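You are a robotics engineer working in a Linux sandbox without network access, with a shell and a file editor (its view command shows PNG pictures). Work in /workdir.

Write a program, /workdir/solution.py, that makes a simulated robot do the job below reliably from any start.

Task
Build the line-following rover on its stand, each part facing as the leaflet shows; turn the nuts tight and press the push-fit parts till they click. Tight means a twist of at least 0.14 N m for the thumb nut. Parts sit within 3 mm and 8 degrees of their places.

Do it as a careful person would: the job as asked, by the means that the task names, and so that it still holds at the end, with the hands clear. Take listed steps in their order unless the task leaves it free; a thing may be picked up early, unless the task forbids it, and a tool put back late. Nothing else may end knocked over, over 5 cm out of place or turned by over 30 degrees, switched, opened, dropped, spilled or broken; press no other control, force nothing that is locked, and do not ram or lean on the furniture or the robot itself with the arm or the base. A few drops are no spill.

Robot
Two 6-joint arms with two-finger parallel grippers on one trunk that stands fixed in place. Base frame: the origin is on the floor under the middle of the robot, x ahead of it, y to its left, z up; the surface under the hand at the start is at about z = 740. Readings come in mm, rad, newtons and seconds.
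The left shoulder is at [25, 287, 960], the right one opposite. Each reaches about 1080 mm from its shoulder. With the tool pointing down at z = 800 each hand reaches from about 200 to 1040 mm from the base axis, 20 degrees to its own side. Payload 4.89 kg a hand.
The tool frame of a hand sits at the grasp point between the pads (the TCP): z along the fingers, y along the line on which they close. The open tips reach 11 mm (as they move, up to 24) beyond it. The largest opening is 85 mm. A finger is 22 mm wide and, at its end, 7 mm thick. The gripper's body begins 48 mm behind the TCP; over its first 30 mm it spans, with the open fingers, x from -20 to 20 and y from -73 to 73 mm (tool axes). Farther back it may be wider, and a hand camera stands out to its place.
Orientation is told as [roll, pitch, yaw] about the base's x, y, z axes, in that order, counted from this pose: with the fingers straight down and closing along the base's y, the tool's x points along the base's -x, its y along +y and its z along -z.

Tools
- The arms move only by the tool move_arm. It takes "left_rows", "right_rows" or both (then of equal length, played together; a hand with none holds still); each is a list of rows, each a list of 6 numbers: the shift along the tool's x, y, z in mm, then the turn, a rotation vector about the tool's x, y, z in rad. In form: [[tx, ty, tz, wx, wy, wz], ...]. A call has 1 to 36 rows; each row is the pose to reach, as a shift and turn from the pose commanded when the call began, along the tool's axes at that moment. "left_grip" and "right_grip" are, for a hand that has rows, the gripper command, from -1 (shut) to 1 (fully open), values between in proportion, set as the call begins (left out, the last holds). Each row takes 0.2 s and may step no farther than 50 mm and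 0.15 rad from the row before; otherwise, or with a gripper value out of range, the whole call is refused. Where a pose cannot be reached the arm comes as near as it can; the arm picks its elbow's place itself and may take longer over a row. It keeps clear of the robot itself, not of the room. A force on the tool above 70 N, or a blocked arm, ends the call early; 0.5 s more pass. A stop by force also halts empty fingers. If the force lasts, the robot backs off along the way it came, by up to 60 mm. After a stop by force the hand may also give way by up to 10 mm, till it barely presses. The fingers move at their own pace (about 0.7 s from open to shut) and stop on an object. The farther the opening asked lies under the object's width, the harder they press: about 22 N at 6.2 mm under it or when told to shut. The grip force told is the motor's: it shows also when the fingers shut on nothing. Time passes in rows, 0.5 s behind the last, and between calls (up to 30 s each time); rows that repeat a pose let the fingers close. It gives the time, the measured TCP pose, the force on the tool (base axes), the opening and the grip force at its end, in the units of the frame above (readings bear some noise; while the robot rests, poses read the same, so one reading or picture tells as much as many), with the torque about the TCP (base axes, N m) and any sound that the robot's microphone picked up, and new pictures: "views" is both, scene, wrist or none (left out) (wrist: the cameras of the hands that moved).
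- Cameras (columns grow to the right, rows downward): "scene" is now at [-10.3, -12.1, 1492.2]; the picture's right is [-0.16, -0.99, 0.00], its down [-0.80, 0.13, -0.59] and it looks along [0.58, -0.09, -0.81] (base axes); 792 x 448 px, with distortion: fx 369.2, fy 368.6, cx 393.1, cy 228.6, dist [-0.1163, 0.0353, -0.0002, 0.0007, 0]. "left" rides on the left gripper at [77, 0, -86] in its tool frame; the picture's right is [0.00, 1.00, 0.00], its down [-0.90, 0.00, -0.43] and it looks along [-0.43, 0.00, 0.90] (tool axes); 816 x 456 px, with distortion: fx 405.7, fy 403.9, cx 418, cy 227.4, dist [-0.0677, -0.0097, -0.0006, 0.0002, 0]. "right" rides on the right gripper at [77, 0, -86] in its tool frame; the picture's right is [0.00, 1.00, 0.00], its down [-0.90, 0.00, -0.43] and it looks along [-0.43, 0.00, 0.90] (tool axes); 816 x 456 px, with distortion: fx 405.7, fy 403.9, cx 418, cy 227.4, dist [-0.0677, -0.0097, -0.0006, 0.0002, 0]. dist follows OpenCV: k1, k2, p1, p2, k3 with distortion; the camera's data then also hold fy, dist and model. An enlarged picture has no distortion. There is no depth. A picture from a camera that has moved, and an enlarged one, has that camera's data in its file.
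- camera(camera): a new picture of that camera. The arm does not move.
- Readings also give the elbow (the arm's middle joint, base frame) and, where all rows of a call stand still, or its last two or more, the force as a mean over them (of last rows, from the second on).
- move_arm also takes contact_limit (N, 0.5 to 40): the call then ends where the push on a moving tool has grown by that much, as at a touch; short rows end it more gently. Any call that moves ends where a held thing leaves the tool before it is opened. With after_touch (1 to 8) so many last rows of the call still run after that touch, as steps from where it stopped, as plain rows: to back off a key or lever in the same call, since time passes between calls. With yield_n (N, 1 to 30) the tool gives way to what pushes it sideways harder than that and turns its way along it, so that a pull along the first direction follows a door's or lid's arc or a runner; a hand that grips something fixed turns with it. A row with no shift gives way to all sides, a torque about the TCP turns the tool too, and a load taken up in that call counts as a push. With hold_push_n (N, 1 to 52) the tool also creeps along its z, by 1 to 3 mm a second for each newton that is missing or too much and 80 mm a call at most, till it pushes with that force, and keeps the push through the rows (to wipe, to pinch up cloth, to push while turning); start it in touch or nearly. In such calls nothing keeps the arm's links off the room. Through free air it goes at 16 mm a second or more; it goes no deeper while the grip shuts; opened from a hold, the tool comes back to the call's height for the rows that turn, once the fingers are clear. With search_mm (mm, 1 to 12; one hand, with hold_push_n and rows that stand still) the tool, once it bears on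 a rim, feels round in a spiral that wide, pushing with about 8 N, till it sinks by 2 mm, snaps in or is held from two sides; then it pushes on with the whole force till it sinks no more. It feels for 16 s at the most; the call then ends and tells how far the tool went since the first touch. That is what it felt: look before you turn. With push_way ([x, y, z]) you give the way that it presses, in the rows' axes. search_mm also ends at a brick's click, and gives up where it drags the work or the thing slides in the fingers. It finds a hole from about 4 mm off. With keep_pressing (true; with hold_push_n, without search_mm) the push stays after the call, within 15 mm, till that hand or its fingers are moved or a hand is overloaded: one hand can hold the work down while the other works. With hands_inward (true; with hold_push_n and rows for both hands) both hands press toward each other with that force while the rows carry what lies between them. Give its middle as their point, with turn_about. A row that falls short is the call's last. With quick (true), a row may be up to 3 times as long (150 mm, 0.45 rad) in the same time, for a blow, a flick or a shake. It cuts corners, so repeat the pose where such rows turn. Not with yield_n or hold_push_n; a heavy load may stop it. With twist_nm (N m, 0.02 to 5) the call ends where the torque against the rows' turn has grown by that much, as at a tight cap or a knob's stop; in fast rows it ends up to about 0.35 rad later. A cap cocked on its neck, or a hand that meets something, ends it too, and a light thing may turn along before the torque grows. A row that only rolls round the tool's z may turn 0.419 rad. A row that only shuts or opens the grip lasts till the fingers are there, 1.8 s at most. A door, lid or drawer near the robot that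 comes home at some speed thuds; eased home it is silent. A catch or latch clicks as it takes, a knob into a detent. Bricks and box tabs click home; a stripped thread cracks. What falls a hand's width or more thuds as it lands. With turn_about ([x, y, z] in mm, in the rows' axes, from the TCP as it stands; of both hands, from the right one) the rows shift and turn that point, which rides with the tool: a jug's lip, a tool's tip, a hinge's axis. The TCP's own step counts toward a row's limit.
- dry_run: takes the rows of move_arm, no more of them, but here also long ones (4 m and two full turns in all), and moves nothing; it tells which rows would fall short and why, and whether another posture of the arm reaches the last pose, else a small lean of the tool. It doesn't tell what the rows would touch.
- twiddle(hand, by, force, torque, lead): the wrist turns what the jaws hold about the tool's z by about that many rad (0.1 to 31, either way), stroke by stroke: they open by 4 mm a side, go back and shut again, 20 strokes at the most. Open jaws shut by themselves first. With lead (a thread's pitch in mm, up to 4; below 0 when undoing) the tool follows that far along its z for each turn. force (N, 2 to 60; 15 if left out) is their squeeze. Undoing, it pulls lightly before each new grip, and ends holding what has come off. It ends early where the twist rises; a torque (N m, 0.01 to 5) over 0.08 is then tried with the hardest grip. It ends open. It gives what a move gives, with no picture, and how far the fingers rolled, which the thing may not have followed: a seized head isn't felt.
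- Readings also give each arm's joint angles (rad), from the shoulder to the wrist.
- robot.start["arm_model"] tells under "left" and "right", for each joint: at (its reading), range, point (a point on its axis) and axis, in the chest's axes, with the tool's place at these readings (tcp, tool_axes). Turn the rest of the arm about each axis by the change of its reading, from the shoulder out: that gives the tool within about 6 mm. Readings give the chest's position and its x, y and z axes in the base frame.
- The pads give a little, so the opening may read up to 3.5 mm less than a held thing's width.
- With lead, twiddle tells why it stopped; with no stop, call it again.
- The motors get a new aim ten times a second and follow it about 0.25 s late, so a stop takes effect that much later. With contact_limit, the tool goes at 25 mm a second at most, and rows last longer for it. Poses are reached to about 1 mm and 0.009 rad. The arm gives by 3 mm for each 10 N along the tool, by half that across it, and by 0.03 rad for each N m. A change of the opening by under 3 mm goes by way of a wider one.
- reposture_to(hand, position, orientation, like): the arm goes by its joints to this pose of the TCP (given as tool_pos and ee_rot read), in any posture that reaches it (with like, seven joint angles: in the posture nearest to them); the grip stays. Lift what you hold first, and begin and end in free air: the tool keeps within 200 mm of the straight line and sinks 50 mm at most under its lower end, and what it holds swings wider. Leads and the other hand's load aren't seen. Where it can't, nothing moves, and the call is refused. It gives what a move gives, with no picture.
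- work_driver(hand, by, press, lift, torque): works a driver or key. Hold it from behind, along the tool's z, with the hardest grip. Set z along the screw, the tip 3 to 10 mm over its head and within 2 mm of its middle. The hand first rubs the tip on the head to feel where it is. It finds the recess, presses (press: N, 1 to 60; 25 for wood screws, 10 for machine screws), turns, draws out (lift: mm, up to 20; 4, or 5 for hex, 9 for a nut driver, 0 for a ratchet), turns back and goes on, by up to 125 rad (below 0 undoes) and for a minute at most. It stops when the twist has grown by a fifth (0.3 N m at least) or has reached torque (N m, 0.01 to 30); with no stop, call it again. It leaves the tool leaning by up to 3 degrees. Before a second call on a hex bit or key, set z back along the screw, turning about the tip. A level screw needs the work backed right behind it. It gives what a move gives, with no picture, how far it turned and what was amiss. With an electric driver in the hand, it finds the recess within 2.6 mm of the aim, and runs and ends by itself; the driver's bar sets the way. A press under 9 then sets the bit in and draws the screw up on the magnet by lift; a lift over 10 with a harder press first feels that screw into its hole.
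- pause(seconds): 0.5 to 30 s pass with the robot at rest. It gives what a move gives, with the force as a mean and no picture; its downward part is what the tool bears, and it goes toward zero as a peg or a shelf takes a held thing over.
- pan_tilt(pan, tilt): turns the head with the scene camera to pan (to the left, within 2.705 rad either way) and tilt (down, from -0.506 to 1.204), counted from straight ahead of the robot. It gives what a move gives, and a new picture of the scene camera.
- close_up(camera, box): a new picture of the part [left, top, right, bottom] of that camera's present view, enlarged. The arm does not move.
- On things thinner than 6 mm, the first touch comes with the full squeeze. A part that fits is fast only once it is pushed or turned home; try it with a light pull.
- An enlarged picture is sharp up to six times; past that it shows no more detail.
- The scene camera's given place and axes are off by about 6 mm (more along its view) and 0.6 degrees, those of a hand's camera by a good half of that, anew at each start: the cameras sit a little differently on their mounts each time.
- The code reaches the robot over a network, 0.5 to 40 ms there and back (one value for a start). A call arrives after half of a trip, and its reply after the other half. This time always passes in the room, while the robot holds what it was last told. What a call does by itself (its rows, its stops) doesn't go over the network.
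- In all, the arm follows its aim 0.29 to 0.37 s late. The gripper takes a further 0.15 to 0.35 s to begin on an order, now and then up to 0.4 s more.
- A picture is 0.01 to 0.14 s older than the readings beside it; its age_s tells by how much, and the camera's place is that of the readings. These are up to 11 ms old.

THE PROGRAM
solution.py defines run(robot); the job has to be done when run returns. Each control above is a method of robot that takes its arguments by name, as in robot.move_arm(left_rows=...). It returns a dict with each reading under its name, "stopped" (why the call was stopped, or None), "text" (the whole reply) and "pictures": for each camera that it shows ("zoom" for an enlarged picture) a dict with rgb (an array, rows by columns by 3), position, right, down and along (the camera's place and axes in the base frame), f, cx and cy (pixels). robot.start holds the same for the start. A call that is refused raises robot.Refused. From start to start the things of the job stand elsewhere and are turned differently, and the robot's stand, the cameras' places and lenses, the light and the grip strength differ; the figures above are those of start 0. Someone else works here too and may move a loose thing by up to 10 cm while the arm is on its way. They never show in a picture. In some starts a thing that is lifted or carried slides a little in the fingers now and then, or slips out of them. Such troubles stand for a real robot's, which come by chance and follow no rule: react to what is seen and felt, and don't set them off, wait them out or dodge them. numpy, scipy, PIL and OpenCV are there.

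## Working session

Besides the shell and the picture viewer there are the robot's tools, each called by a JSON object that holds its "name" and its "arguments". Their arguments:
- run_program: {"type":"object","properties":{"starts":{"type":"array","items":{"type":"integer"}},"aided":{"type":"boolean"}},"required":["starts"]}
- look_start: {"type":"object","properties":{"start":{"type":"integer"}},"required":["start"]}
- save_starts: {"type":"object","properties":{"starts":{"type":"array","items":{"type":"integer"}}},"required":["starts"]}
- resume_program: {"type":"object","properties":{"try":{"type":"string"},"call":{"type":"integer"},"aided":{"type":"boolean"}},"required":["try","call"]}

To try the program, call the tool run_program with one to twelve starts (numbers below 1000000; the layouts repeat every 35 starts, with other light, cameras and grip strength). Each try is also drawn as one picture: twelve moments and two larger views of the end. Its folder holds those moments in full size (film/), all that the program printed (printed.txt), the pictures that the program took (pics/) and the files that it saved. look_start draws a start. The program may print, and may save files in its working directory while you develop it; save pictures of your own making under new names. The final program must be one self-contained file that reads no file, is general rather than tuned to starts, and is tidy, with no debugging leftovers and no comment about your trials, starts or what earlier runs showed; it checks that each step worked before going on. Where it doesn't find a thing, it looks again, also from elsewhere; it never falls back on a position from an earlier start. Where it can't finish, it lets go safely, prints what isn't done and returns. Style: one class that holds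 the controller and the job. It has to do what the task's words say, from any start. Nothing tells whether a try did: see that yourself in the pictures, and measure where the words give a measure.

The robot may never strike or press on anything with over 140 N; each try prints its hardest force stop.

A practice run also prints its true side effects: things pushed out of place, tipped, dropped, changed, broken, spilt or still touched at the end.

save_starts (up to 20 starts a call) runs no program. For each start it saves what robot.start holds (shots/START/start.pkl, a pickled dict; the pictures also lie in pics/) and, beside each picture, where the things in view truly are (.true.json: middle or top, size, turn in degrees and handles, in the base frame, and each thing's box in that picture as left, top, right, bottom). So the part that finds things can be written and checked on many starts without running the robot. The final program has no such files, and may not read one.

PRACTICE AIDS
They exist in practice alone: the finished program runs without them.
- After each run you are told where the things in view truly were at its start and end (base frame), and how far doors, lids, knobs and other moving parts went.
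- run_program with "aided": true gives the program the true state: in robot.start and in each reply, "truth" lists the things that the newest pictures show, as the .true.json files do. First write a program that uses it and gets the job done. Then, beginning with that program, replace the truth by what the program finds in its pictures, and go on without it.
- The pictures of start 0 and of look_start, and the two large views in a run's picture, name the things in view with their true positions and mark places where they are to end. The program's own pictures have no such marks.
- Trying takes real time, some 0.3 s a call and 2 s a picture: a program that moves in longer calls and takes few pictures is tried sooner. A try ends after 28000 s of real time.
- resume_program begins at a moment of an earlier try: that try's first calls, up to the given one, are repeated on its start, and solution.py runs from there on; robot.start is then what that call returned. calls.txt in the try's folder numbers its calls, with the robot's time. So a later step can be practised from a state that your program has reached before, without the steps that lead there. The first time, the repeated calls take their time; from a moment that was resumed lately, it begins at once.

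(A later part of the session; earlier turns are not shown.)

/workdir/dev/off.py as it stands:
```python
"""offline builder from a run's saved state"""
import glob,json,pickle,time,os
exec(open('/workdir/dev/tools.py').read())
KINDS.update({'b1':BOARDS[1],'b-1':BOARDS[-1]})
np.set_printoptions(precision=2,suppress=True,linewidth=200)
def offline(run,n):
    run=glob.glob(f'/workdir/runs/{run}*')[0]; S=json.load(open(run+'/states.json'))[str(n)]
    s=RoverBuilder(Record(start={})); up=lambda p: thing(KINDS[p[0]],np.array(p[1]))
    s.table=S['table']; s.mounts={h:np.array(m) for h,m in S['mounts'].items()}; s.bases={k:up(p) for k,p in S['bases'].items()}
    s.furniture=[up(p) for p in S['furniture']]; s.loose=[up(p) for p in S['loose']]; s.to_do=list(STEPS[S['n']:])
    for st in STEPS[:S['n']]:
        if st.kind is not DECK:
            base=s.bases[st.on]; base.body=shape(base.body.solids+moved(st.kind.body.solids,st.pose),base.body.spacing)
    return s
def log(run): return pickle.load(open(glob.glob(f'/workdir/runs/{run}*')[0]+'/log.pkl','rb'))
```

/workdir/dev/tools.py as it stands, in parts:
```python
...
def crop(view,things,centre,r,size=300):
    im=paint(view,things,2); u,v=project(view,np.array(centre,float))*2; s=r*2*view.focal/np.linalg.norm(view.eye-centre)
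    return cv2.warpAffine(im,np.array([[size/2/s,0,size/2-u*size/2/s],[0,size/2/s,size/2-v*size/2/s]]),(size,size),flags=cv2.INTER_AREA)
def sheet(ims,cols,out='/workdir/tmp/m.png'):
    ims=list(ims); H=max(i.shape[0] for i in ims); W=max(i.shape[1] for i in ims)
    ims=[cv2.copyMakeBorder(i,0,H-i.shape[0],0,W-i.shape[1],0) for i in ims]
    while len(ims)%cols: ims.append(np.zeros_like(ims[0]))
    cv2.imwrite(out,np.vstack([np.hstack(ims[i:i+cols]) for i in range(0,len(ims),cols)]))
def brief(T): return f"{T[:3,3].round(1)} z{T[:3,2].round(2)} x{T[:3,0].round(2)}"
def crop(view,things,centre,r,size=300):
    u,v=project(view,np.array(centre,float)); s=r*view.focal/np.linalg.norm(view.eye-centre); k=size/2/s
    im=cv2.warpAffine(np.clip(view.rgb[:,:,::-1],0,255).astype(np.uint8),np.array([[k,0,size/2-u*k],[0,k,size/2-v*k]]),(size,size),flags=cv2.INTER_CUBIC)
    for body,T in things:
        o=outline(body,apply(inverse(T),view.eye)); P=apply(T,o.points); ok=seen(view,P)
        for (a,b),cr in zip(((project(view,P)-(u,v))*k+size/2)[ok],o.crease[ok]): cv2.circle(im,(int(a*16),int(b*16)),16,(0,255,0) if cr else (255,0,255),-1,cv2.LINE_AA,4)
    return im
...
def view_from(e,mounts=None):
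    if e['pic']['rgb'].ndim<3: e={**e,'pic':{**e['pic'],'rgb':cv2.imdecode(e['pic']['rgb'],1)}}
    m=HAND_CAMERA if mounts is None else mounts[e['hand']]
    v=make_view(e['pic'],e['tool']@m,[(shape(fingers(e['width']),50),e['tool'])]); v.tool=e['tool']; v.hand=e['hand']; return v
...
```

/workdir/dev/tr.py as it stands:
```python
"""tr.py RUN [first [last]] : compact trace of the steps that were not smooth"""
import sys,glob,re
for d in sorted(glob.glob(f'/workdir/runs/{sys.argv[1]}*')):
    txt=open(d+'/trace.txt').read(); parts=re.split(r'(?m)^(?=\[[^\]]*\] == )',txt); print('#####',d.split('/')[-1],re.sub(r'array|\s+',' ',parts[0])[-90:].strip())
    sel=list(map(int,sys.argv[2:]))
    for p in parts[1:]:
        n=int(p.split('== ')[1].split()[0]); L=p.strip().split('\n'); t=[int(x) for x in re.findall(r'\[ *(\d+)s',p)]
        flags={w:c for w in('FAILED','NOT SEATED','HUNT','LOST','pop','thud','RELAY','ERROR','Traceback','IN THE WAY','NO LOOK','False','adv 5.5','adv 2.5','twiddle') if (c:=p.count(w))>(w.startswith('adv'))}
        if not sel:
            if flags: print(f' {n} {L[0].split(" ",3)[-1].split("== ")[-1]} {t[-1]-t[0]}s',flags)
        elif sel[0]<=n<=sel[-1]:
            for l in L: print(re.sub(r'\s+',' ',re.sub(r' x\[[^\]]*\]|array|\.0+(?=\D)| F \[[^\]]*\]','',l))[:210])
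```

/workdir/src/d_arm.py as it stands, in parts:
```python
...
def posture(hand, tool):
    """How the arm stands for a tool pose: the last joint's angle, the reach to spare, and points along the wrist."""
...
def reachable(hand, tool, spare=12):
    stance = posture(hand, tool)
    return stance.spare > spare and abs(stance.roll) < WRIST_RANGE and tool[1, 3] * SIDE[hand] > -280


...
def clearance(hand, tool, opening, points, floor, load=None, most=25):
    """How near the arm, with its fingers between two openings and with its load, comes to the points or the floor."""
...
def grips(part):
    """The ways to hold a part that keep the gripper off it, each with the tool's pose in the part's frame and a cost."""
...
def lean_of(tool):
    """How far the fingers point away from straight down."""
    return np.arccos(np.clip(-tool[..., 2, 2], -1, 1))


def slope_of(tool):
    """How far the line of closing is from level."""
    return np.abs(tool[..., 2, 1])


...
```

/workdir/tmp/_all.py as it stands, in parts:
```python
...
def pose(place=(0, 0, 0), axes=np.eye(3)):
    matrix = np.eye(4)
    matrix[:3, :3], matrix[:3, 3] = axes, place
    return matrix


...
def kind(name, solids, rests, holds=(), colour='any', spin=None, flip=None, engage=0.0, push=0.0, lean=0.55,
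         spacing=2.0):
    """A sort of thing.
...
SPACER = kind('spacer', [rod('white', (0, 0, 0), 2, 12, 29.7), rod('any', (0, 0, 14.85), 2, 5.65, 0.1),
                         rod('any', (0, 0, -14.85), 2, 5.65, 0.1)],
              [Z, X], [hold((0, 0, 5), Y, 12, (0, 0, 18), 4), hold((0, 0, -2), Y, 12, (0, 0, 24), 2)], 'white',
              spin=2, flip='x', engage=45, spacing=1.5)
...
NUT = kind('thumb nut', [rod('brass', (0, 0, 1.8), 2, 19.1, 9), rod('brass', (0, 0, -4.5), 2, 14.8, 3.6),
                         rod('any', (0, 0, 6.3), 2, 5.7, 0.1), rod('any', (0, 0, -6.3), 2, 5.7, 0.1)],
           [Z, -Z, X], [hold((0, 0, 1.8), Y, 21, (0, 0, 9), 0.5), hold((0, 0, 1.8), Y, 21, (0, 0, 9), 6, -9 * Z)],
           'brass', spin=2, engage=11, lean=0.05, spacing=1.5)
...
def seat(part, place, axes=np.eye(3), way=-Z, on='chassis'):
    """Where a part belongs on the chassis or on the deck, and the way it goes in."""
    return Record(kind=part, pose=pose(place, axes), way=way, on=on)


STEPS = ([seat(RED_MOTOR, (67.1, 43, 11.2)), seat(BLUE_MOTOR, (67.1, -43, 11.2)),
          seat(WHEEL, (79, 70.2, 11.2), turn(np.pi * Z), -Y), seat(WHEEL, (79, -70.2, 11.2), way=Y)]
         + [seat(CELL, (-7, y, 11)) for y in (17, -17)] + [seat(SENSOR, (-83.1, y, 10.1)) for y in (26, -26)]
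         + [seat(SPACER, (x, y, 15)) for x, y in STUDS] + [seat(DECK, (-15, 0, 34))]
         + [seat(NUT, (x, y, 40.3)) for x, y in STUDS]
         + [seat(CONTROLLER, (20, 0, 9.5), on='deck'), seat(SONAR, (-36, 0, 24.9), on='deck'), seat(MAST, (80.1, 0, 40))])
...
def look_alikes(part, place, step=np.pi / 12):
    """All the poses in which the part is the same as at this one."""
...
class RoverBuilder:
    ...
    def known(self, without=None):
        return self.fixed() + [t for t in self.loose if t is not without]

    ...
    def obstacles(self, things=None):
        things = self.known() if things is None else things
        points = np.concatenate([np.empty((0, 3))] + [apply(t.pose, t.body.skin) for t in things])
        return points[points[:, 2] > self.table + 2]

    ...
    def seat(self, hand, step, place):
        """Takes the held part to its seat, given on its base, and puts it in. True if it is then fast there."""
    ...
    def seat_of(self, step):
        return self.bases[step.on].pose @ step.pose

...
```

```bash
cd /workdir && python dev/tr.py 022_start4 16 19 | cut -c1-250
```

```text
##### 022_start4 -0.14, 0.1 ])), ('right',  ([-3.72, 3.87, -0.26, -0.23, 0.24, 0.21]))] missing {} weak []
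[2237s c763] == 16 thumb nut
[2257s c771] locate thumb nut True [ 601. -422.2 746.3] z[ 0.01 -0. 1. ] moved [0.86 0.08] views [132, 133, 134] share 0.58
[2259s c771] plan right w 21 open 34 cost 0 take z [-0.01 0. -1. ] goal [707.3 -9. 838.4] z[-0. 0. -1.] spare 231
[2273s c780] take w 20.9 [ 0.33 0. -0.18 0. 0.17 -0.13] view 135
[2280s c782] . {} d [706.1 -8.5 860.7] w 0.1 ['stopped in row 18 (right hand): the held thing left the tool; the commanded pose is now the measured one']
[2280s c782] TRAVEL FAILED right [707.4 -9.3 857.2] z[ 0. -0. -1.] from [706.1 -8.5 860.7] z[ 0. 0. -1.]
[2281s c783] LOST {'thumb nut': ([705.95, -8.13, 835.46])}
[2295s c790] HUNT thumb nut [705.95 -8.13 835.46] ['[699.9 -59.4 745.7] z[-0.06 -0.1 -0.99]']
[2344s c805] locate thumb nut True [700.1 -59.5 745.9] z[ 0.01 -0.02 -1. ] moved [0.29 0.1 ] views [139, 140, 141, 142, 143, 144] share 0.5
[2344s c805] plan NONE
[2344s c805] plan NONE
[2371s c805] RELAY right w 21 open 34 cost 0.9 take z [-0.09 0.69 -0.72] goal [ 540.5 -119.8 773.2] z[ 0.71 -0. -0.71] spare 62
[2388s c812] take w 20.9 [ 0.5 0. -0.32 0.07 0.09 0.04] view 145
[2390s c814] . {} d [702.3 -73.1 788.8] w 0 ['stopped in row 1 (right hand): the held thing left the tool; the commanded pose is now the measured one']
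[2390s c814] LOST {'thumb nut': ([700.29, -60.36, 769.83])}
[2390s c814] put down {'thumb nut': ([700.29, -60.36, 769.83])}
[2403s c821] HUNT thumb nut [700.29 -60.36 769.83] ['[675.3 -66.5 749.2] z[-0.33 0.59 0.74]']
[2415s c826] locate thumb nut True [675.7 -66.4 748.2] z[-0.37 0.53 0.77] moved [1.05 0.08] views [149, 150] share 0.59
[2434s c826] plan NONE
[2449s c826] plan NONE
[2513s c826] RELAY NONE
[2539s c831] locate controller True [ 750.2 -184. 756.1] z[0.33 0. 0.94] moved [0.41 0.01] views [151, 152] share 0.64
[2541s c831] RELAY right w 50 open 63 cost 0 take z [-0.07 -0.03 -1. ] goal [ 584.5 -126.7 779.7] z[-0. -0.26 -0.97] spare 175
[2551s c838] take w 47.9 [-0.35 0. -0.08 0.13 -0.1 -0.08] view 153
[2557s c841] . {'contact_limit': 3} d [ 585.7 -127. 776.6] w 47.9 ['touch']
[2558s c843] put down {'thumb nut': ([675.66, -66.4 , 748.21]), 'controller': ([ 585.67, -132.34, 757.66])}
[2566s c848] locate thumb nut True [676. -66.5 748.2] z[-0.38 0.52 0.77] moved [0.34 0.02] views [154, 155] share 0.62
[2579s c848] plan NONE
[2593s c848] plan NONE
[2663s c848] RELAY NONE
[2688s c852] locate controller True [ 585.6 -132.1 757.6] z[0. 0.01 1. ] moved [0.27 0.01] views [156, 157] share 0.42
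[2691s c852] RELAY right w 50 open 63 cost 0 take z [-0. -0.01 -1. ] goal [ 584.5 -131.8 780.4] z[ 0. 0. -1.] spare 289
[2707s c862] take w 48.4 [-0.77 0. 0.96 -0.38 -0.4 -0.3 ] view 158
[2712s c864] . {} d [ 583.8 -132.4 797.7] w 0 ['stopped in row 17 (right hand): the held thing left the tool; the commanded pose is now the measured one']
[2712s c864] TRAVEL FAILED right [ 583.9 -131.7 798.3] z[-0.01 -0.01 -1. ] from [ 583.8 -132.4 797.7] z[-0.01 -0. -1. ]
[2713s c865] LOST {'controller': ([ 584.38, -132.48, 776.98]), 'thumb nut': ([675.99, -66.48, 748.18])}
[2713s c865] put down {'controller': ([ 584.38, -132.48, 776.98]), 'thumb nut': ([675.99, -66.48, 748.18])}
[2723s c870] locate thumb nut True [675.8 -66.6 748.8] z[-0.38 0.54 0.75] moved [0.65 0.03] views [159, 160] share 0.6
[2740s c870] plan NONE
[2757s c870] plan NONE
[2827s c870] RELAY NONE
[2849s c875] locate mast True [ 785.8 -248.2 780.1] z[ 0. -0. 1.] moved [0.37 0. ] views [161, 162] share 0.65
[2852s c875] RELAY right w 22 open 35 cost 0 take z [-0. 0. -1.] goal [ 590.5 -137.8 836. ] z[ 0. 0. -1.] spare 174
[2859s c880] take w 22 [-0.38 0. 0.3 -0.14 -0.17 -0.09] view 163
[2864s c883] . {'contact_limit': 3} d [ 590.4 -137.5 852.5] w 22 ['touch']
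[2866s c885] put down {'controller': ([ 584.38, -132.48, 776.98]), 'thumb nut': ([675.79, -66.63, 748.78]), 'mast': ([ 590.64, -137.46, 807.13])}
[2866s c885] STEP FAILED
[2866s c885] == 17 controller
[2907s c892] HUNT controller [ 584.38 -132.48 776.98] ['[ 585. -132.3 757.1] z[ 0.01 -0. 1. ]']
[2929s c897] locate controller True [ 584.9 -132.2 757.5] z[0.02 0. 1. ] moved [0.42 0.01] views [167, 168] share 0.46
[2931s c897] plan right w 50 open 63 cost 1.1 take z [ 0.48 0.1 -0.87] goal [676.9 40.8 839.5] z[ 0.5 -0. -0.87] spare 166
[2941s c906] take w 48.1 [-0.02 0. 0.44 0.23 0.03 -0. ] view 169
[2945s c908] . {} d [675.6 39.8 851.9] w 48.1 ['heard: thud, thud']
[2947s c909] aim held [ 0.03 0.01 0.02 0.12 -0.34 -0.18] base [-0.12 0.06 -0.74 -0.06 0.18 0.07] view 170
[2955s c915] adv 5.5 [0.5 0. 8.4] 3:0 [0.6 0. 3. ] w 48.1
[2967s c919] adv 22 [0.6 0. 3. ] 1.5:1!touch 1.3:2 0.4:3!snap 0.4:1 [0.3 0.1 0.4] w 48.1
[2972s c923] seated view 171 [ 0.14 -0.08 0.33 -0.23 0.7 -0.23] share 0.4 owed 0 base [-0.02 -0.21 0.06 -0.01 -0.02 -0.02]
[2972s c923] == 18 sonar
[2991s c930] locate sonar True [542.4 112.2 765. ] z[-0. -0. 1.] moved [0.9 0.01] views [172, 173] share 0.73
[2992s c930] plan left w 44 open 57 cost 0 take z [ 0. 0. -1.] goal [634.3 40.9 850. ] z[-0. 0. -1.] spare 261
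[3006s c937] take w 42.8 [-0.28 0. -0.48 0.06 -0.17 0.04] view 174
[3013s c940] aim held [ 0.22 0.03 -0.56 0.21 -0.71 -0.19] base [ 0.12 0.17 0.47 -0.02 -0.26 0. ] view 175
[3022s c946] adv 5.5 [-0.1 0.8 13.8] 8.7:0 [-0.3 0.6 8.7] w 42.8
[3027s c947] adv 22 [-0.3 0.6 8.7] 0.1:-0!snap!touch [0. 0.3 0.1] w 42.8
[3032s c951] seated view 176 [ 0. -0.01 -0.01 -0.06 1.45 -0.35] share 0.58 owed 0 base [ 0.13 0.5 -0.02 -0.02 0.05 -0.17]
[3032s c951] == 19 mast
[3065s c960] locate mast False [ 580.4 -153. 785.1] z[-0.04 -0.06 1. ] moved [28.85 0.07] views [177, 178, 179] share -0.68
[3081s c967] HUNT mast [ 580.41 -152.98 785.07] ['[ 690.9 -215.4 757.5] z[-0.46 0.88 0.09]']
[3091s c972] locate mast True [ 690.8 -215.3 757. ] z[-0.46 0.88 0.09] moved [0.47 0. ] views [183, 184] share 0.76
[3098s c972] plan right w 22 open 35 cost 0.8 take z [ 0.3 -0.57 -0.77] goal [750.5 32. 855.9] z[ 0.62 0.35 -0.71] spare 83
[3112s c981] take w 21.9 [-0.54 0. -0.1 -0.07 -0.11 0.23] view 185
[3120s c985] aim held [ 0.39 0.19 -0.44 -0.07 0.19 0.07] base [-0.72 -0.6 0.17 -0.01 0.11 0.12] view 186
[3137s c995] adv 5.5 [-0.9 -0.3 14.7] 10.9:-1!touch 11.3:0 10.2:1 10.4:-0 9.2:-0 [-0.2 -0.4 9.2] w 21.9
[3142s c996] adv 22 [-0.2 -0.4 9.2] 0.5:-1(2,1,-0)!snap!touch [-0.3 -0.3 0.5] w 21.9
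[3147s c1000] seated view 187 [ 0.06 0.1 0.16 -0.3 0.29 0. ] share 0.77 owed 0 base [-0.05 0.08 -0.11 0.07 0.08 0.08]
[3150s c1002] cpu {'play': 3, 'travel': 16, 'picture': 4, 'look': 24, 'go_and_look': 32, 'calibrate': 13, 'sweep': 4, 'find_furniture': 3, 'find_parts': 108, 'survey': 96, 'locate': 128, 'plan_seating': 235, 'g
```

```bash
cd /workdir && cat > tmp/t1.py <<'EOF'
exec(open('/workdir/dev/off.py').read())
s=offline('022_start4',17); L=log('022_start4')
nut=[t for t in s.loose if t.kind is NUT][0]; print(brief(nut.pose), brief(s.chassis), [(t.kind.name,brief(t.pose)) for t in s.furniture if t.kind.name=='board'])
ims=[]
for n in (149,150,159,139):
    v=view_from(L['log'][n],L['mounts']); ims.append(crop(v,[(NUT.body,nut.pose)]*(n!=139)+[(t.body,t.pose) for t in s.furniture if t.kind.name=='board'],nut.pose[:3,3] if n!=139 else (700,-59,746),38,400))
sheet(ims,4)
G=grips(NUT); pts=s.obstacles(s.known(nut)); places=np.array(look_alikes(NUT,nut.pose)); res=[]
for g in G:
    for p in places:
        t=p@g.tool
        if lean_of(t)<1.1 and slope_of(t)<0.55:
            res.append((clearance('right',t,(21,25),pts,s.table,most=4),reachable('right',t),round(g.cost,2),round(lean_of(t),2),round(slope_of(t),2)))
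res.sort(reverse=True); print(len(res)); print(*res[:12],sep='\n')
EOF
python tmp/t1.py
```

```text
[675.8 -66.6 748.8] z[-0.38  0.54  0.75] x[ 0.74 -0.31  0.59] [684.5  40.2 772.8] z[ 0. -0.  1.] x[ 1.   -0.01 -0.  ] [('board', '[631.8 284.1 747.9] z[0. 0. 1.] x[ 1.    0.01 -0.  ]'), ('board', '[ 634.8 -204.7  747.8] z[ 0. -0.  1.] x[ 1. -0. -0.]')]
1512
(np.float64(-0.2718525969005441), np.True_, np.float64(1.13), np.float64(0.19), np.float64(0.17))
(np.float64(-0.2718525969005441), np.True_, np.float64(1.13), np.float64(0.19), np.float64(0.17))
(np.float64(-0.2718525969006578), np.True_, np.float64(1.13), np.float64(0.19), np.float64(0.17))
(np.float64(-0.2718525969006578), np.True_, np.float64(1.13), np.float64(0.19), np.float64(0.17))
(np.float64(-0.8765176323062818), np.True_, np.float64(0.63), np.float64(0.33), np.float64(0.0))
(np.float64(-0.8765176323062818), np.True_, np.float64(0.63), np.float64(0.33), np.float64(0.0))
(np.float64(-0.8765176323062818), np.True_, np.float64(0.62), np.float64(0.33), np.float64(0.0))
(np.float64(-0.8765176323062818), np.True_, np.float64(0.62), np.float64(0.33), np.float64(0.0))
(np.float64(-0.9863516541778949), np.True_, np.float64(0.78), np.float64(0.24), np.float64(0.17))
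(np.float64(-0.9863516541778949), np.True_, np.float64(0.78), np.float64(0.24), np.float64(0.17))
(np.float64(-0.9863516541778949), np.True_, np.float64(0.78), np.float64(0.24), np.float64(0.17))
(np.float64(-0.9863516541779518), np.True_, np.float64(0.78), np.float64(0.24), np.float64(0.17))
```

View /workdir/tmp/m.png

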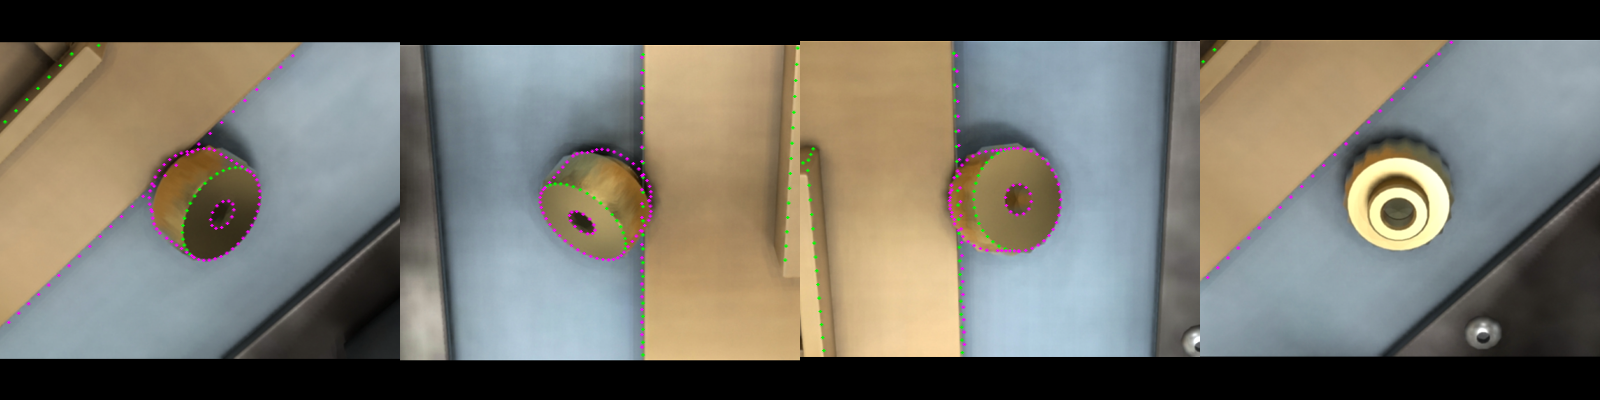

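```bash
cd /workdir && python dev/tr.py 022_start5 1 | cut -c1-250;  python dev/tr.py 022_start5 8 | cut -c1-330; python dev/tr.py 022_start9 15 | cut -c1-230 | head -24
```

```text
##### 022_start5 0.66, -1.91, 0.52, -0.11, -0.02, -0.23]))] missing {} weak [('spacer', np.float64(0.29))]
[ 378s c99] == 1 blue motor
[ 400s c106] locate blue motor True [ 659.3 -403.6 756.3] z[0.19 0. 0.98] moved [0.17 0.02] views [35, 36] share 0.68
[ 408s c106] plan right w 21.6 open 34.6 cost 0 take z [-0.19 -0. -0.98] goal [ 643.4 -104. 805.5] z[-0. -0. -1.] spare 268
[ 416s c109] TAKE FAILED w 34.4 False view 37
[ 442s c116] locate blue motor False [ 658.8 -384.7 772.9] z[-0.99 -0.02 0.11] moved [25.19 2.77] views [38, 39, 40] share -0.44
[ 463s c123] HUNT blue motor [ 658.78 -384.7 772.89] ['[ 662.8 -479.6 750.9] z[0.01 0.04 1. ]']
[ 476s c128] locate blue motor True [ 662.6 -479.1 750.9] z[0.01 0. 1. ] moved [0.52 0.03] views [44, 45] share 0.67
[ 476s c128] plan right w 21.6 open 34.6 cost 0 take z [-0.01 -0. -1. ] goal [ 643.4 -104. 805.5] z[-0. -0. -1.] spare 302
[ 483s c134] take w 20.8 [ 0.57 0. 0.22 -0.29 0.1 0.02] view 46
[ 491s c138] aim held [ 0.05 -0.21 -0.79 -0.07 0.11 -0.12] base [ 0.4 0.11 0.14 -0.02 -0.02 0.16] view 47
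[ 497s c144] adv 5.5 [ 0.4 -0.5 7. ] 1.7:-1 [-0.1 -0.1 1.7] w 20.8
[ 502s c148] adv 22 [-0.1 -0.1 1.7] 1.5:0!touch 1.4:2 0.2:3!snap 0.2:1 [0.4 0.2 0.2] w 20.8
[ 506s c152] seated view 48 [0.04 0.12 0.13 0.03 0.38 0.05] share 0.61 owed 0 base [ 0.13 -0.13 -0.09 -0.06 -0.01 -0.05]
##### 022_start5 0.66, -1.91, 0.52, -0.11, -0.02, -0.23]))] missing {} weak [('spacer', np.float64(0.29))]
[ 827s c366] == 8 spacer
[ 839s c372] locate spacer True [489.8 198.1 762. ] z[-0. -0.01 1. ] moved [1.57 0.01] views [83, 84] share 0.45
[ 849s c372] plan left w 12 open 25 cost 0 take z [ 0. 0.01 -1. ] goal [531.2 -16.7 812.7] z[-0. -0. -1.] spare 171
[ 860s c381] take w 11.5 [ 0.16 0. -0.17 0.01 0.16 0.05] view 85
[ 868s c385] aim held [-0.38 0.03 -0.1 -0.04 -0.38 0. ] base [ 0.27 0.03 -0.16 -0.1 -0.12 0.01] view 86
[ 872s c389] adv 5.5 [-0. 0.3 46.8] 40.4:-0 [ 0.1 0.7 40.4] w 11.5
[ 887s c399] adv 8 [ 0.1 0.7 40.4] -0.7:-0!touch -0.8:2 -0.8:2 -0.8:5 -0.8:7 -0.8:7 -0.8:9(-2,1,-0) -0.8:5 -0.8:0 [-0.3 1.3 -0.8] w 11.5
[ 890s c403] NOT SEATED view 87 [-0.47 0.5 0.21 2.75 0.22 0. ] share 0.09 owed 0 base [-0.22 0.17 0.05 -0.19 -0. -0.15]
[ 904s c410] locate spacer True [512.4 -16.6 790.3] z[-1. -0.01 0.01] moved [19.2 1.56] views [88, 89] share 0.21
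[ 909s c410] plan NONE
[ 914s c410] plan NONE
[ 924s c410] RELAY right w 12 open 25 cost 0.4 take z [-0.71 -0.01 -0.7 ] goal [455. 86.3 787.8] z[ 0.5 0.5 -0.71] spare 132
[ 941s c418] take w 11.3 [-0.07 0. 0.75 -0. 0.03 0.64] view 90
[ 949s c423] put down {'spacer': ([467.4 , 100.65, 758.67])}
[ 961s c430] locate spacer True [463.8 108.2 753.3] z[-0.65 -0.76 -0. ] moved [9.89 1.57] views [91, 92] share 0.74
[ 973s c430] plan NONE
[ 986s c430] plan NONE
[1027s c430] RELAY left w 12 open 25 cost 2.1 take z [-0.46 -0.54 -0.71] goal [523.9 152. 788.6] z[ 0.71 -0. -0.71] spare 115
[1047s c436] take w 11.2 [ 0.71 0. -0.17 -0.22 0.41 0.22] view 93
[1056s c439] . {'contact_limit': 3} d [524. 152. 785.9] w 11.2 ['touch']
[1058s c441] put down {'spacer': ([544.35, 151.83, 762.92])}
[1068s c446] locate spacer True [544.4 151.8 762.4] z[ 0. -0. 1.] moved [0.55 0. ] views [94, 95] share 0.57
[1074s c446] plan left w 12 open 25 cost 0 take z [-0. 0. -1.] goal [531.3 -16.1 812.2] z[ 0. -0.01 -1. ] spare 244
[1085s c453] take w 12.1 [-0.34 0. -0.11 -0.1 -0.04 0.13] view 96
[1092s c457] aim held [-0.33 0. -0.02 0.15 -0.71 0. ] base [ 0.13 0.09 0.18 0.07 -0.04 0.14] view 97
[1098s c463] adv 5.5 [ 0.5 0.8 47.2] 41.7:-0 [-0.5 0.7 41.7] w 12.1
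[1118s c476] adv 8 [-0.5 0.7 41.7] 32.5:-0!touch 31.7:-0 31.8:0 -0.4:0!touch -0.4:0 -0.5:3(-2,1,-0) -0.5:3(-1,-1,0) -0.5:4(2,-1,0) -0.5:7(-1,0,-0) -0.5:7 -0.5:9(-2,0,-0) -0.5:5 -0.5:2(2,-1,0) [ 0.6 0.6 -0.5] w 
[1122s c480] NOT SEATED view 98 [-0.13 0.39 0.17 3.17 0.27 0. ] share 0.07 owed 0 base [ 0.51 -0.61 -0.04 -0.15 0.01 -0.16]
[1146s c490] locate spacer True [531.5 -16.6 786.6] z[ 0. -0. 1.] moved [0.93 0.01] views [99, 100, 101] share 0.28
[1148s c490] seated view 101 [-0.16 0.03 -0.17 0.22 0.14 -0. ] share 0.28 owed 0 base [-0.2 0.42 -0.41 0.22 0.17 0.25]
##### 022_start9 0.04, -0.4 ])), ('right',  ([-0.38, -2.38, 0.38, 0.31, 0.21, -0.15]))] missing {} weak []
[1855s c650] == 15 thumb nut
[1857s c651] . {} d [ 739.9 -253.7 860.5] w 85 ['hardest press of base, trunk or arm so far: 59 N']
[1861s c654] . {} d [ 730.3 -283.7 859.4] w 85 ['hardest press of base, trunk or arm so far: 59 N']
[1865s c655] locate thumb nut True [ 742.1 -270.9 746.1] z[-0. -0.01 1. ] moved [1.63 0.07] views [113, 114] share 0.71
[1871s c655] plan right w 21 open 34 cost 0 take z [ 0. 0.01 -1. ] goal [659. 138.9 838.4] z[ 0. 0. -1.] spare 231
[1875s c656] . {} d [ 742.1 -272.5 826.5] w 34.4 ['hardest press of base, trunk or arm so far: 59 N']
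[1877s c658] . {} d [ 741.3 -272.3 804. ] w 34.4 ['hardest press of base, trunk or arm so far: 59 N']
[1878s c659] . {'contact_limit': 5} d [ 741.5 -271.4 770.8] w 33.7 ['hardest press of base, trunk or arm so far: 59 N']
[1878s c660] . {'contact_limit': 6} d [ 741.3 -271.5 772.1] w 34.1 ['hardest press of base, trunk or arm so far: 59 N']
[1879s c661] . {'contact_limit': 6} d [ 742.5 -270.6 770.9] w 34.1 ['hardest press of base, trunk or arm so far: 59 N']
[1879s c662] . {'contact_limit': 6} d [ 742.7 -271.5 771.8] w 34.1 ['hardest press of base, trunk or arm so far: 59 N']
[1880s c663] . {} d [ 742.6 -271.6 771.8] w 20.7 ['hardest press of base, trunk or arm so far: 59 N']
[1880s c663] take w 20.7 [-0.01 0. 0.19 -0.17 -0.1 -0.27] view 115
[1881s c664] . {'contact_limit': 12} d [ 742. -271.7 797.9] w 20.7 ['hardest press of base, trunk or arm so far: 59 N']
[1884s c665] . {} d [668.4 93.7 857.2] w 0 ['hardest press of base, trunk or arm so far: 59 N', 'stopped in row 14 (right hand): the held thing left the tool; the commanded pose is now the measured one']
[1884s c665] TRAVEL FAILED right [658.9 138.9 857.6] z[ 0. -0. -1.] from [668.4 93.7 857.2] z[ 0. -0. -1.]
[1885s c666] . {} d [668. 93.6 883.1] w 0 ['hardest press of base, trunk or arm so far: 59 N']
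[1885s c666] LOST {'thumb nut': ([668.49, 93.65, 831.59])}
[1888s c668] . {} d [ 479.9 -500.6 1079.2] w 84.8 ['hardest press of base, trunk or arm so far: 59 N']
[1890s c669] . {} d [619.4 142.9 971.1] w 85 ['hardest press of base, trunk or arm so far: 59 N']
[1894s c671] . {} d [738.1 93.2 970.5] w 85 ['hardest press of base, trunk or arm so far: 59 N']
[1902s c675] . {} d [667.4 -88.4 892.8] w 85 ['hardest press of base, trunk or arm so far: 59 N']
[1907s c676] HUNT thumb nut [668.49 93.65 831.59] ['[ 657.9 -351.6 746.7] z[-0.08 0.2 0.98]', '[731.2 -63.7 742.5] z[-0. -0. 1.]']
```

```bash
cd /workdir && for s in 1 2 4 5 7 9; do echo "S$s"; grep -E "seated|SEATED" runs/022_start$s/trace.txt | sed -E 's/^\[[^]]*\] +//; s/ +/ /g; s/base.*//' | awk '{printf "%s | ", $0} NR%2==0{print ""}' | sed 's/seated view//g; s/owed 0//g' ; done | cut -c1-170 | head -70; cat dev/dims.py | head -50
```

```text
S1
 34 [ 0.2 -0.15 0.25 -0.47 -0.26 -0.38] share 0.66   |  39 [ 0.14 0.17 0.2 0.55 -0.21 -0.38] share 0.63   | 
 46 [ 0.3 0.42 0.3 0.68 -0.01 -0.23] share 0.73   |  53 [-0.2 -0.52 0.06 -0.13 -0. -0.43] share 0.73   | 
 64 [-0.52 -0.1 0.25 0. -0.52 0.3 ] share 0.93   |  69 [ 0.06 -0.11 -0.01 -0.01 1.51 0.23] share 0.91   | 
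 74 [ 0.31 -0.02 0.16 -0.09 0.15 -0.26] share 0.91   |  79 [ 0.27 0.07 0.12 0.23 0.27 -0.26] share 0.9   | 
 84 [-0.13 -0.08 -0.03 2.33 0.14 0. ] share 0.14   |  89 [ 0.15 0.55 -0.24 -0.65 -0.01 -0. ] share 0.44   | 
 100 [-0.3 0.35 -0.16 -0.26 -0.81 -0. ] share 0.28   |  105 [-0.36 0.04 -0.16 0.34 -1. 0. ] share 0.32   | 
 110 [ 0.01 0.64 -0.1 -0.03 0.02 -0.22] share 0.86   |  115 [-0. 0.22 -0.02 1.87 0.08 0. ] share 0.72   | 
 121 [-0.25 0.06 -0.04 0.06 1.59 0. ] share 0.61   | NOT SEATED view 136 [-0.1 -0.26 4.7 0.14 0.05 -0. ] share 0.72 owed 1  | 
 138 [ 0.15 -0.33 0.05 -2.06 0.53 -0. ] share 0.67   |  225 [ 0.12 0.05 0.09 -0.01 -0.38 0.14] share 0.68   | 
 230 [ 0.11 0.05 0.02 -0.18 1.32 0.03] share 0.61   |  235 [-0.17 0.06 -0.09 0.05 0.22 -0. ] share 0.73   | 
S2
 34 [ 0.24 -0.16 0.28 -0.56 -0.48 0.27] share 0.66   |  39 [ 0.07 0.14 0.19 0.36 -0.1 -0.59] share 0.73   | 
 46 [-0.08 0.59 0.09 0.54 -0.01 0.37] share 0.73   |  58 [-0.32 -0.42 0.56 0.02 -0. -0.4 ] share 0.71   | 
 63 [ 0.5 -0.05 0.26 0.01 -1.17 0.65] share 0.88   |  68 [ 0.71 0.02 0.38 0. -1.14 -0.32] share 0.86   | 
 73 [ 0.32 -0.05 0.18 -0.06 0.49 -0.23] share 0.87   |  84 [0.31 0.1 0.15 0.28 0.54 0.42] share 0.87   | 
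 89 [ 0.32 -0.25 -0.12 0.95 0.11 0. ] share 0.12   |  94 [-0.44 0.32 -0.14 -0.91 -0.06 0. ] share 0.4   | 
 99 [ 0.17 0.53 0.08 0.04 -0.82 -0. ] share 0.24   |  104 [-0.29 0.23 -0.13 -0.02 -0.23 0. ] share 0.26   | 
 109 [-0.07 -0.04 -0.05 0.28 0.03 0.14] share 0.84   |  114 [-0.08 0.03 -0.04 0.22 1. 0. ] share 0.72   | 
 120 [-0.2 -0.05 -0.01 -0.67 1.79 0. ] share 0.66   |  125 [ 0.11 0. 0.05 -0.65 0.9 0. ] share 0.68   | 
 130 [ 0.11 0.1 0.04 1.53 0.13 -0. ] share 0.59   |  135 [ 0.17 -0.03 0.14 -0.18 -0.54 0.27] share 0.7   | 
 140 [ 0.09 0. 0.02 -0.08 1.2 -0.53] share 0.59   |  145 [-0.16 0.01 -0.11 0.04 0.23 -0. ] share 0.72   | 
S4
 34 [ 0.24 -0.08 0.28 -0.47 -0.24 0.13] share 0.66   |  39 [ 0.13 0.07 0.15 -0.04 -0.06 0.4 ] share 0.61   | 
 58 [-0.02 0.44 0.16 0.33 -0.01 0.25] share 0.76   |  65 [ 0.1 -0.32 0.05 -0.18 -0. 0.28] share 0.76   | 
 70 [ 0.44 -0.11 0.27 0. -0.76 -0.04] share 0.91   |  75 [ 0.58 -0.13 0.34 0. -0.85 -0.07] share 0.89   | 
 83 [ 0.34 -0.02 0.17 0.38 0.42 0.05] share 0.83   |  88 [ 0.17 0.03 0.1 0.01 0.52 -0.18] share 0.9   | 
 93 [0.13 0.45 0.2 2.83 0.43 0. ] share 0.14   |  98 [ 0.47 -0.04 0.01 -0.99 0.15 -0. ] share 0.41   | 
 103 [-0.25 -0.32 -0.11 -0.18 -0.97 -0. ] share 0.33   |  108 [-0.25 0.21 -0.12 0.13 -1.44 0. ] share 0.32   | 
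 113 [ 0.71 0.64 0.02 0.17 0.18 -0.06] share 0.82   |  121 [0.03 0.05 0.01 0.79 0.48 0. ] share 0.73   | 
 126 [-0.04 0.15 -0.05 0.93 0.06 0. ] share 0.58   |  131 [ 0.02 -0.24 -0.04 -1.32 0.49 0. ] share 0.64   | 
 171 [ 0.14 -0.08 0.33 -0.23 0.7 -0.23] share 0.4   |  176 [ 0. -0.01 -0.01 -0.06 1.45 -0.35] share 0.58   | 
 187 [ 0.06 0.1 0.16 -0.3 0.29 0. ] share 0.77   | S5
 34 [ 0.25 -0.13 0.28 -0.59 -0.42 0.12] share 0.65   |  48 [0.04 0.12 0.13 0.03 0.38 0.05] share 0.61   | 
 55 [ 0.14 0.55 0.17 0.59 -0.01 0.06] share 0.7   |  62 [-0. -0.49 0.13 -0.22 -0. -0.02] share 0.75   | 
 67 [ 0.07 0.04 0.06 -0. 0.02 -0.53] share 0.92   |  72 [ 0.29 -0.17 0.18 0.01 -1.27 0.4 ] share 0.87   | 
 77 [ 0.37 0.01 0.19 0.06 0.67 -0.19] share 0.85   |  82 [0.32 0.04 0.16 0. 0.01 0.43] share 0.88   | 
NOT SEATED view 87 [-0.47 0.5 0.21 2.75 0.22 0. ] share 0.09   | NOT SEATED view 98 [-0.13 0.39 0.17 3.17 0.27 0. ] share 0.07   | 
 101 [-0.16 0.03 -0.17 0.22 0.14 -0. ] share 0.28   |  106 [ 0.15 0.45 -0.19 -1.03 0.03 0. ] share 0.45   | 
 111 [-0.4 0.04 -0.18 -0.05 -0.52 -0. ] share 0.27   |  116 [ 0.18 -0.53 0.08 -0.14 -0.29 0. ] share 0.26   | 
 121 [ 0.09 -0.22 0.07 0.24 0.21 -0.02] share 0.8   |  126 [-0.11 0.09 -0.04 0.84 0.93 0. ] share 0.75   | 
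 132 [-0.11 0.07 -0.01 0.43 1.78 0. ] share 0.63   |  137 [ 0.09 -0.07 0.04 -0.03 0.98 0. ] share 0.66   | 
 142 [-0.1 0.07 -0.04 -0.17 1.23 -0. ] share 0.57   |  147 [ 0.13 -0.05 0.1 -0.28 -0.34 0.15] share 0.62   | 
 152 [ 0.11 -0.02 -0. 0.5 -0.51 0.51] share 0.62   |  157 [-0.71 0.02 -0.32 -0.07 1.51 0. ] share 0.68   | 
S7
 34 [ 0.19 -0.06 0.29 -0.36 -0.39 -0.26] share 0.67   |  39 [ 0.2 0.13 0.24 0.47 -0.24 -0.33] share 0.67   | 
 46 [ 0.16 0.35 0.18 0.14 -0. 0.05] share 0.73   |  58 [-0.1 -0.57 0.12 -0.19 -0. -0.19] share 0.75   | 
 63 [ 0.35 -0.13 0.21 0.02 -0.89 -0.2 ] share 0.87   |  68 [ 0.53 -0.12 0.35 0.02 -0.89 0.27] share 0.89   | 
 76 [ 0.3 -0.05 0.16 -0.06 0.78 -0.14] share 0.9   |  81 [ 0.33 0.06 0.16 -0.05 0.19 -0.18] share 0.9   | 
 86 [ 0.12 -0.1 -0.05 2.73 0.19 0. ] share 0.12   |  91 [ 0.29 -0.1 0.05 -0.76 0.05 -0. ] share 0.4   | 
 96 [ 0.07 -0.18 0.03 -0.13 -2.55 -0.01] share 0.29   |  101 [-0.37 0.16 -0.18 -0.06 -0.44 0. ] share 0.26   | 
 106 [-0.7 -0.58 -0.21 -0.29 0.08 -0. ] share 0.82   |  111 [-0.05 0.16 -0.04 0.93 0.63 0. ] share 0.73   | 
 116 [-0.06 0. -0.01 -0.37 0.8 0. ] share 0.75   |  121 [ 0.05 -0.17 0. -0.34 0.93 0. ] share 0.68   | 
 127 [ 0.06 -0.03 0.05 1.05 0.44 -0. ] share 0.56   |  132 [ 0.13 -0.06 0.09 -0.25 -0.43 -0.22] share 0.68   | 
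 137 [ 0.07 -0.01 0.01 0. 1.37 -0.05] share 0.56   |  142 [-0.64 0.03 -0.31 -0.1 1.32 0. ] share 0.72   | 
S9
 34 [ 0.17 -0.12 0.27 -0.35 -0.37 0.09] share 0.67   |  39 [ 0.24 0.1 0.3 0.6 -0.35 -0.4 ] share 0.61   | 
 46 [-0.04 0.52 0.1 0.51 -0.01 0.32] share 0.72   |  53 [-0.39 -0.44 0.41 -0. -0. -0.18] share 0.72   | 
 61 [ 0.54 -0.01 0.34 -0. -0.78 -0.18] share 0.88   |  66 [ 0.63 -0.15 0.37 -0. -1.19 0.41] share 0.85   | 
 71 [ 0.32 0.01 0.17 -0.03 0.29 -0.53] share 0.9   |  76 [ 0.21 0.06 0.11 0.21 0.46 -0.03] share 0.87   | 
 81 [ 0. -0.47 -0.21 1.27 0.18 -0. ] share 0.11   |  86 [-0.27 0.44 -0.21 -0.51 -0.06 0. ] share 0.41   | 
 91 [-0.32 0.05 -0.15 0.02 -0.84 -0. ] share 0.31   |  96 [ 0.18 0.09 0.09 0.47 -2.07 0.01] share 0.28   | 
 101 [ 0.09 -0.04 -0.02 0.2 0.05 0.48] share 0.83   |  106 [-0.04 0. -0.01 0.44 0.56 0. ] share 0.73   | 
 112 [-0.29 -0.05 -0.02 -0.43 2.35 0. ] share 0.6   |  129 [ 0.06 -0.18 -0.01 -0.94 0.35 0. ] share 0.66   | 
 134 [-0.05 -0.14 0.04 0.25 1.2 -0. ] share 0.57   |  139 [ 0.16 -0.11 0.14 -0.3 -1.14 -0.12] share 0.62   | 
 144 [-0.04 -0.06 -0.02 -0.02 2.05 -0.15] share 0.58   |  149 [-0.2 0.01 -0.13 -0.02 0.2 0. ] share 0.67   | 
"""fit model dimensions on calibrated views"""
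exec(open('/workdir/dev/tools.py').read())
def allpts(body,eye):
    core,tangent,n1,n2,r=np.split(body.edges,[3,6,9,12],axis=1); sight=unit(core-eye)
    crease=((n1*sight).sum(1)<0)&((n2*sight).sum(1)<0); out=unit(np.cross(tangent,sight)); out*=np.where(((n1+n2)*out).sum(1)<0,-1,1)[:,None]
    return core+r*np.where(crease[:,None],(n1+n2)*np.sqrt(0.5),out)
def esearch(v,uv,n,L):
    t=np.arange(-L-1,L+1.1,0.5); g=(uv[:,None]+t[None,:,None]*n[:,None]).astype(np.float32)
    tt=np.c_[-n[:,1],n[:,0]].astype(np.float32)[:,None]
    F=sum(cv2.remap(v.lab,g+k*tt,None,cv2.INTER_LINEAR) for k in (-1.5,0,1.5))/3*np.array([1,1.5,1.5])
    G=np.linalg.norm(F[:,2:]-F[:,:-2],axis=2); t=t[1:-1]
    S=G*np.exp(-0.5*(t/(L*0.8))**2); k=np.clip(S.argmax(1),1,len(t)-2); i=np.arange(len(k))
    a,b,d=G[i,k-1],G[i,k],G[i,k+1]; off=np.clip(0.5*(a-d)/np.minimum(a-2*b+d,-1e-6),-1,1)*0.5
    return t[k]+off, np.minimum(b/6,1)*(b>=a)*(b>=d)*(b>1.2)
def fit(make,par,T,views,free=None,ranges=(2,1.2,0.8,0.6,0.5,0.5),spacing=1.0,dof=range(6),cs=0.15,verbose=True):
    par={k:v+np.random.uniform(.011,.037)*(free is None or k in free) for k,v in par.items()}; free=list(par) if free is None else list(free); nv=len(views); D=np.zeros((nv,3)); vs=[Record(**vars(v)) for v in views]
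    for Lmm in ranges:
        body=shape(make(Record(**par)),spacing); alt=[]
        for k in free:
            for e in (0.002,-0.002):
                b=shape(make(Record(**{**par,k:par[k]+e})),spacing)
                if len(b.edges)==len(body.edges): break
            alt.append((b,e))
        A=[];B=[];W=[];n=6+len(free)+3*nv
        for i,v in enumerate(vs):
            eye=apply(inverse(T),v.eye); o=outline(body,eye); P=apply(T,o.points); uv=project(v,P)
            tg=unit(project(v,P+0.01*body.edges[o.index,3:6]@T[:3,:3].T)-uv); nn=np.c_[-tg[:,1],tg[:,0]]
            px=v.focal/np.median((P-v.eye)@v.camera[:3,2])
            d,w=esearch(v,uv,nn,max(2,int(Lmm*px))); w=w*np.where(o.crease,0.15,1)*seen(v,P)
            G=np.stack([((project(v,P+0.01*e)-uv)*nn).sum(1)/0.01 for e in np.eye(3)],1)/px
            J=np.zeros((len(d),n)); J[:,:3]=G; J[:,3:6]=np.cross(P-T[:3,3],G)/50; base=allpts(body,eye)[o.index]
            for j,(b,e) in enumerate(alt): J[:,6+j]=(((allpts(b,eye)[o.index]-base)/e)@T[:3,:3].T*G).sum(1)
            s=6+len(free)+3*i; J[:,s:s+3]=-G
            A.append(J);B.append(d/px);W.append(w)
        A=np.vstack(A);B=np.concatenate(B);W=np.concatenate(W); x=np.zeros(n)
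        pri=np.r_[[1e-3 if k in dof else 1e6 for k in range(6)],np.full(len(free),0.3),np.full(3*nv,0.3/cs**2)]
        cur=np.r_[np.zeros(6+len(free)),D.ravel()]
        for it in range(8):
            r=B-A@x; w=W/(1+(r/(Lmm*(0.5 if it<3 else 0.2)))**2)
            x=np.linalg.solve(A.T@(A*w[:,None])+np.diag(pri),A.T@(w*B)-pri*cur)
        T=pose(T[:3,3]+x[:3],turn(x[3:6]/50)@T[:3,:3])
        for j,k in enumerate(free): par[k]+=x[6+j]
        D+=x[6+len(free):].reshape(nv,3)
        for i,v in enumerate(vs): v.camera=shifted(views[i].camera,D[i]); v.eye=v.camera[:3,3]
    if verbose: print('res',np.median(abs(r[W>0.5])).round(3),brief(T),'cam',np.abs(D).max().round(2),{k:round(float(v),2) for k,v in par.items()})
    return par,T,vs,body
def load(run):
    D=pickle.load(open(glob.glob(f'/workdir/runs/{run}*')[0]+'/log.pkl','rb')); S={}
    for e in D['log']:
        for n in e.get('notes',[]):
```

```bash
cd /workdir && grep -c "hardest press" runs/022*/trace.txt runs/021*/trace.txt; sed -n 648,656p runs/022_start9/calls.txt | cut -c1-600; python dev/tr.py 022_start9 14 | tail -3 | cut -c1-200; cat > tmp/t1.py <<'EOF'
exec(open('/workdir/dev/off.py').read())
s=offline('022_start9',15); L=log('022_start9')
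print([(t.kind.name,brief(t.pose)) for t in s.furniture]); print([(t.kind.name,t.pose[:3,3].round()) for t in s.loose])
for n in (112,113,114):
    e=L['log'][n]; print(n,e['hand'],e['call'],brief(e['tool']),posture(e['hand'],e['tool']))
L5=log('022_start5'); s=offline('022_start5',8); ims=[]
for n in (87,88,89,98,99,100,101,106):
    v=view_from(L5['log'][n],L5['mounts']); seat=s.seat_of(STEPS[8 if n<106 else 9]); ims.append(crop(v,[(SPACER.body,seat)],seat[:3,3],40,400))
sheet(ims,4)
EOF
python tmp/t1.py
```

```text
runs/022_start1/trace.txt:0
runs/022_start2/trace.txt:0
runs/022_start4/trace.txt:0
runs/022_start5/trace.txt:0
runs/022_start7/trace.txt:0
runs/022_start9/trace.txt:444
runs/021_start0/trace.txt:0
runs/021_start2/trace.txt:0
runs/021_start3/trace.txt:0
runs/021_start7/trace.txt:0
648 1501.7 s move_arm
649 1503.3 s move_arm
650 1503.4 s close_up
651 1507.5 s move_arm
652 1507.5 s close_up
653 1512.8 s move_arm
654 1513.6 s move_arm
655 1513.6 s close_up
656 1522.3 s move_arm
[1852s c648] . {} d [ 0.7 0.5 54.2] w 31.8 ['hardest press of base, trunk or arm so far: 59 N']
[1853s c649] . {} d [581.9 47.8 891.7] w 85 ['hardest press of base, trunk or arm so far: 59 N']
[1855s c650] seated view 112 [-0.29 -0.05 -0.02 -0.43 2.35 0. ] share 0.6 owed 0 base [ 0.15 -0.3 -0. 0.03 0.03 -0.3 ]
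[('leaflet', '[926.3 -22.8 863.3] z[0.49 0.04 0.87] x[ 0.86  0.13 -0.49]'), ('stand', '[634.9  90.1 772.3] z[ 0. -0.  1.] x[ 1.  0. -0.]'), ('board', '[584.9 335.2 748.2] z[0. 0. 1.] x[ 1.  0. -0.]'), ('board', '[ 584.8 -155.1  748.2] z[ 0. -0.  1.] x[ 1.  0. -0.]'), ('deck rest', '[768.7 305.1 746.1] z[ 0. -0.  1.] x[-0.98  0.2   0.  ]')]
[('controller', array([ 754., -190.,  750.])), ('sonar', array([ 479., -354.,  765.])), ('mast', array([ 572., -336.,  780.])), ('thumb nut', array([ 742., -271.,  748.])), ('thumb nut', array([ 658., -352.,  747.]))]
112 right 650 [581.9  47.8 891.7] z[ 0.01 -0.01 -1.  ] x[-0.45  0.89 -0.01] namespace(roll=np.float64(1.6490783634656794), spare=np.float64(204.29512015683736), joints=array([[ 580.36,   49.09, 1133.69],
       [ 494.65,   -2.43, 1133.42],
       [ 563.68, -117.28, 1133.42]]))
113 right 652 [ 739.9 -253.7  860.5] z[ 0.  0. -1.] x[-0.  1.  0.] namespace(roll=np.float64(1.615326192111437), spare=np.float64(213.12378556472743), joints=array([[ 739.88, -254.34, 1102.5 ],
       [ 639.99, -258.97, 1102.48],
       [ 646.2 , -392.83, 1102.48]]))
114 right 655 [ 730.3 -283.7  859.4] z[-0.  0. -1.] x[-0.71 -0.71 -0.  ] namespace(roll=np.float64(-0.7799541900791983), spare=np.float64(229.04173217325808), joints=array([[ 730.35, -284.3 , 1101.4 ],
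       [ 630.36, -284.55, 1101.42],
       [ 630.69, -418.55, 1101.42]]))
```

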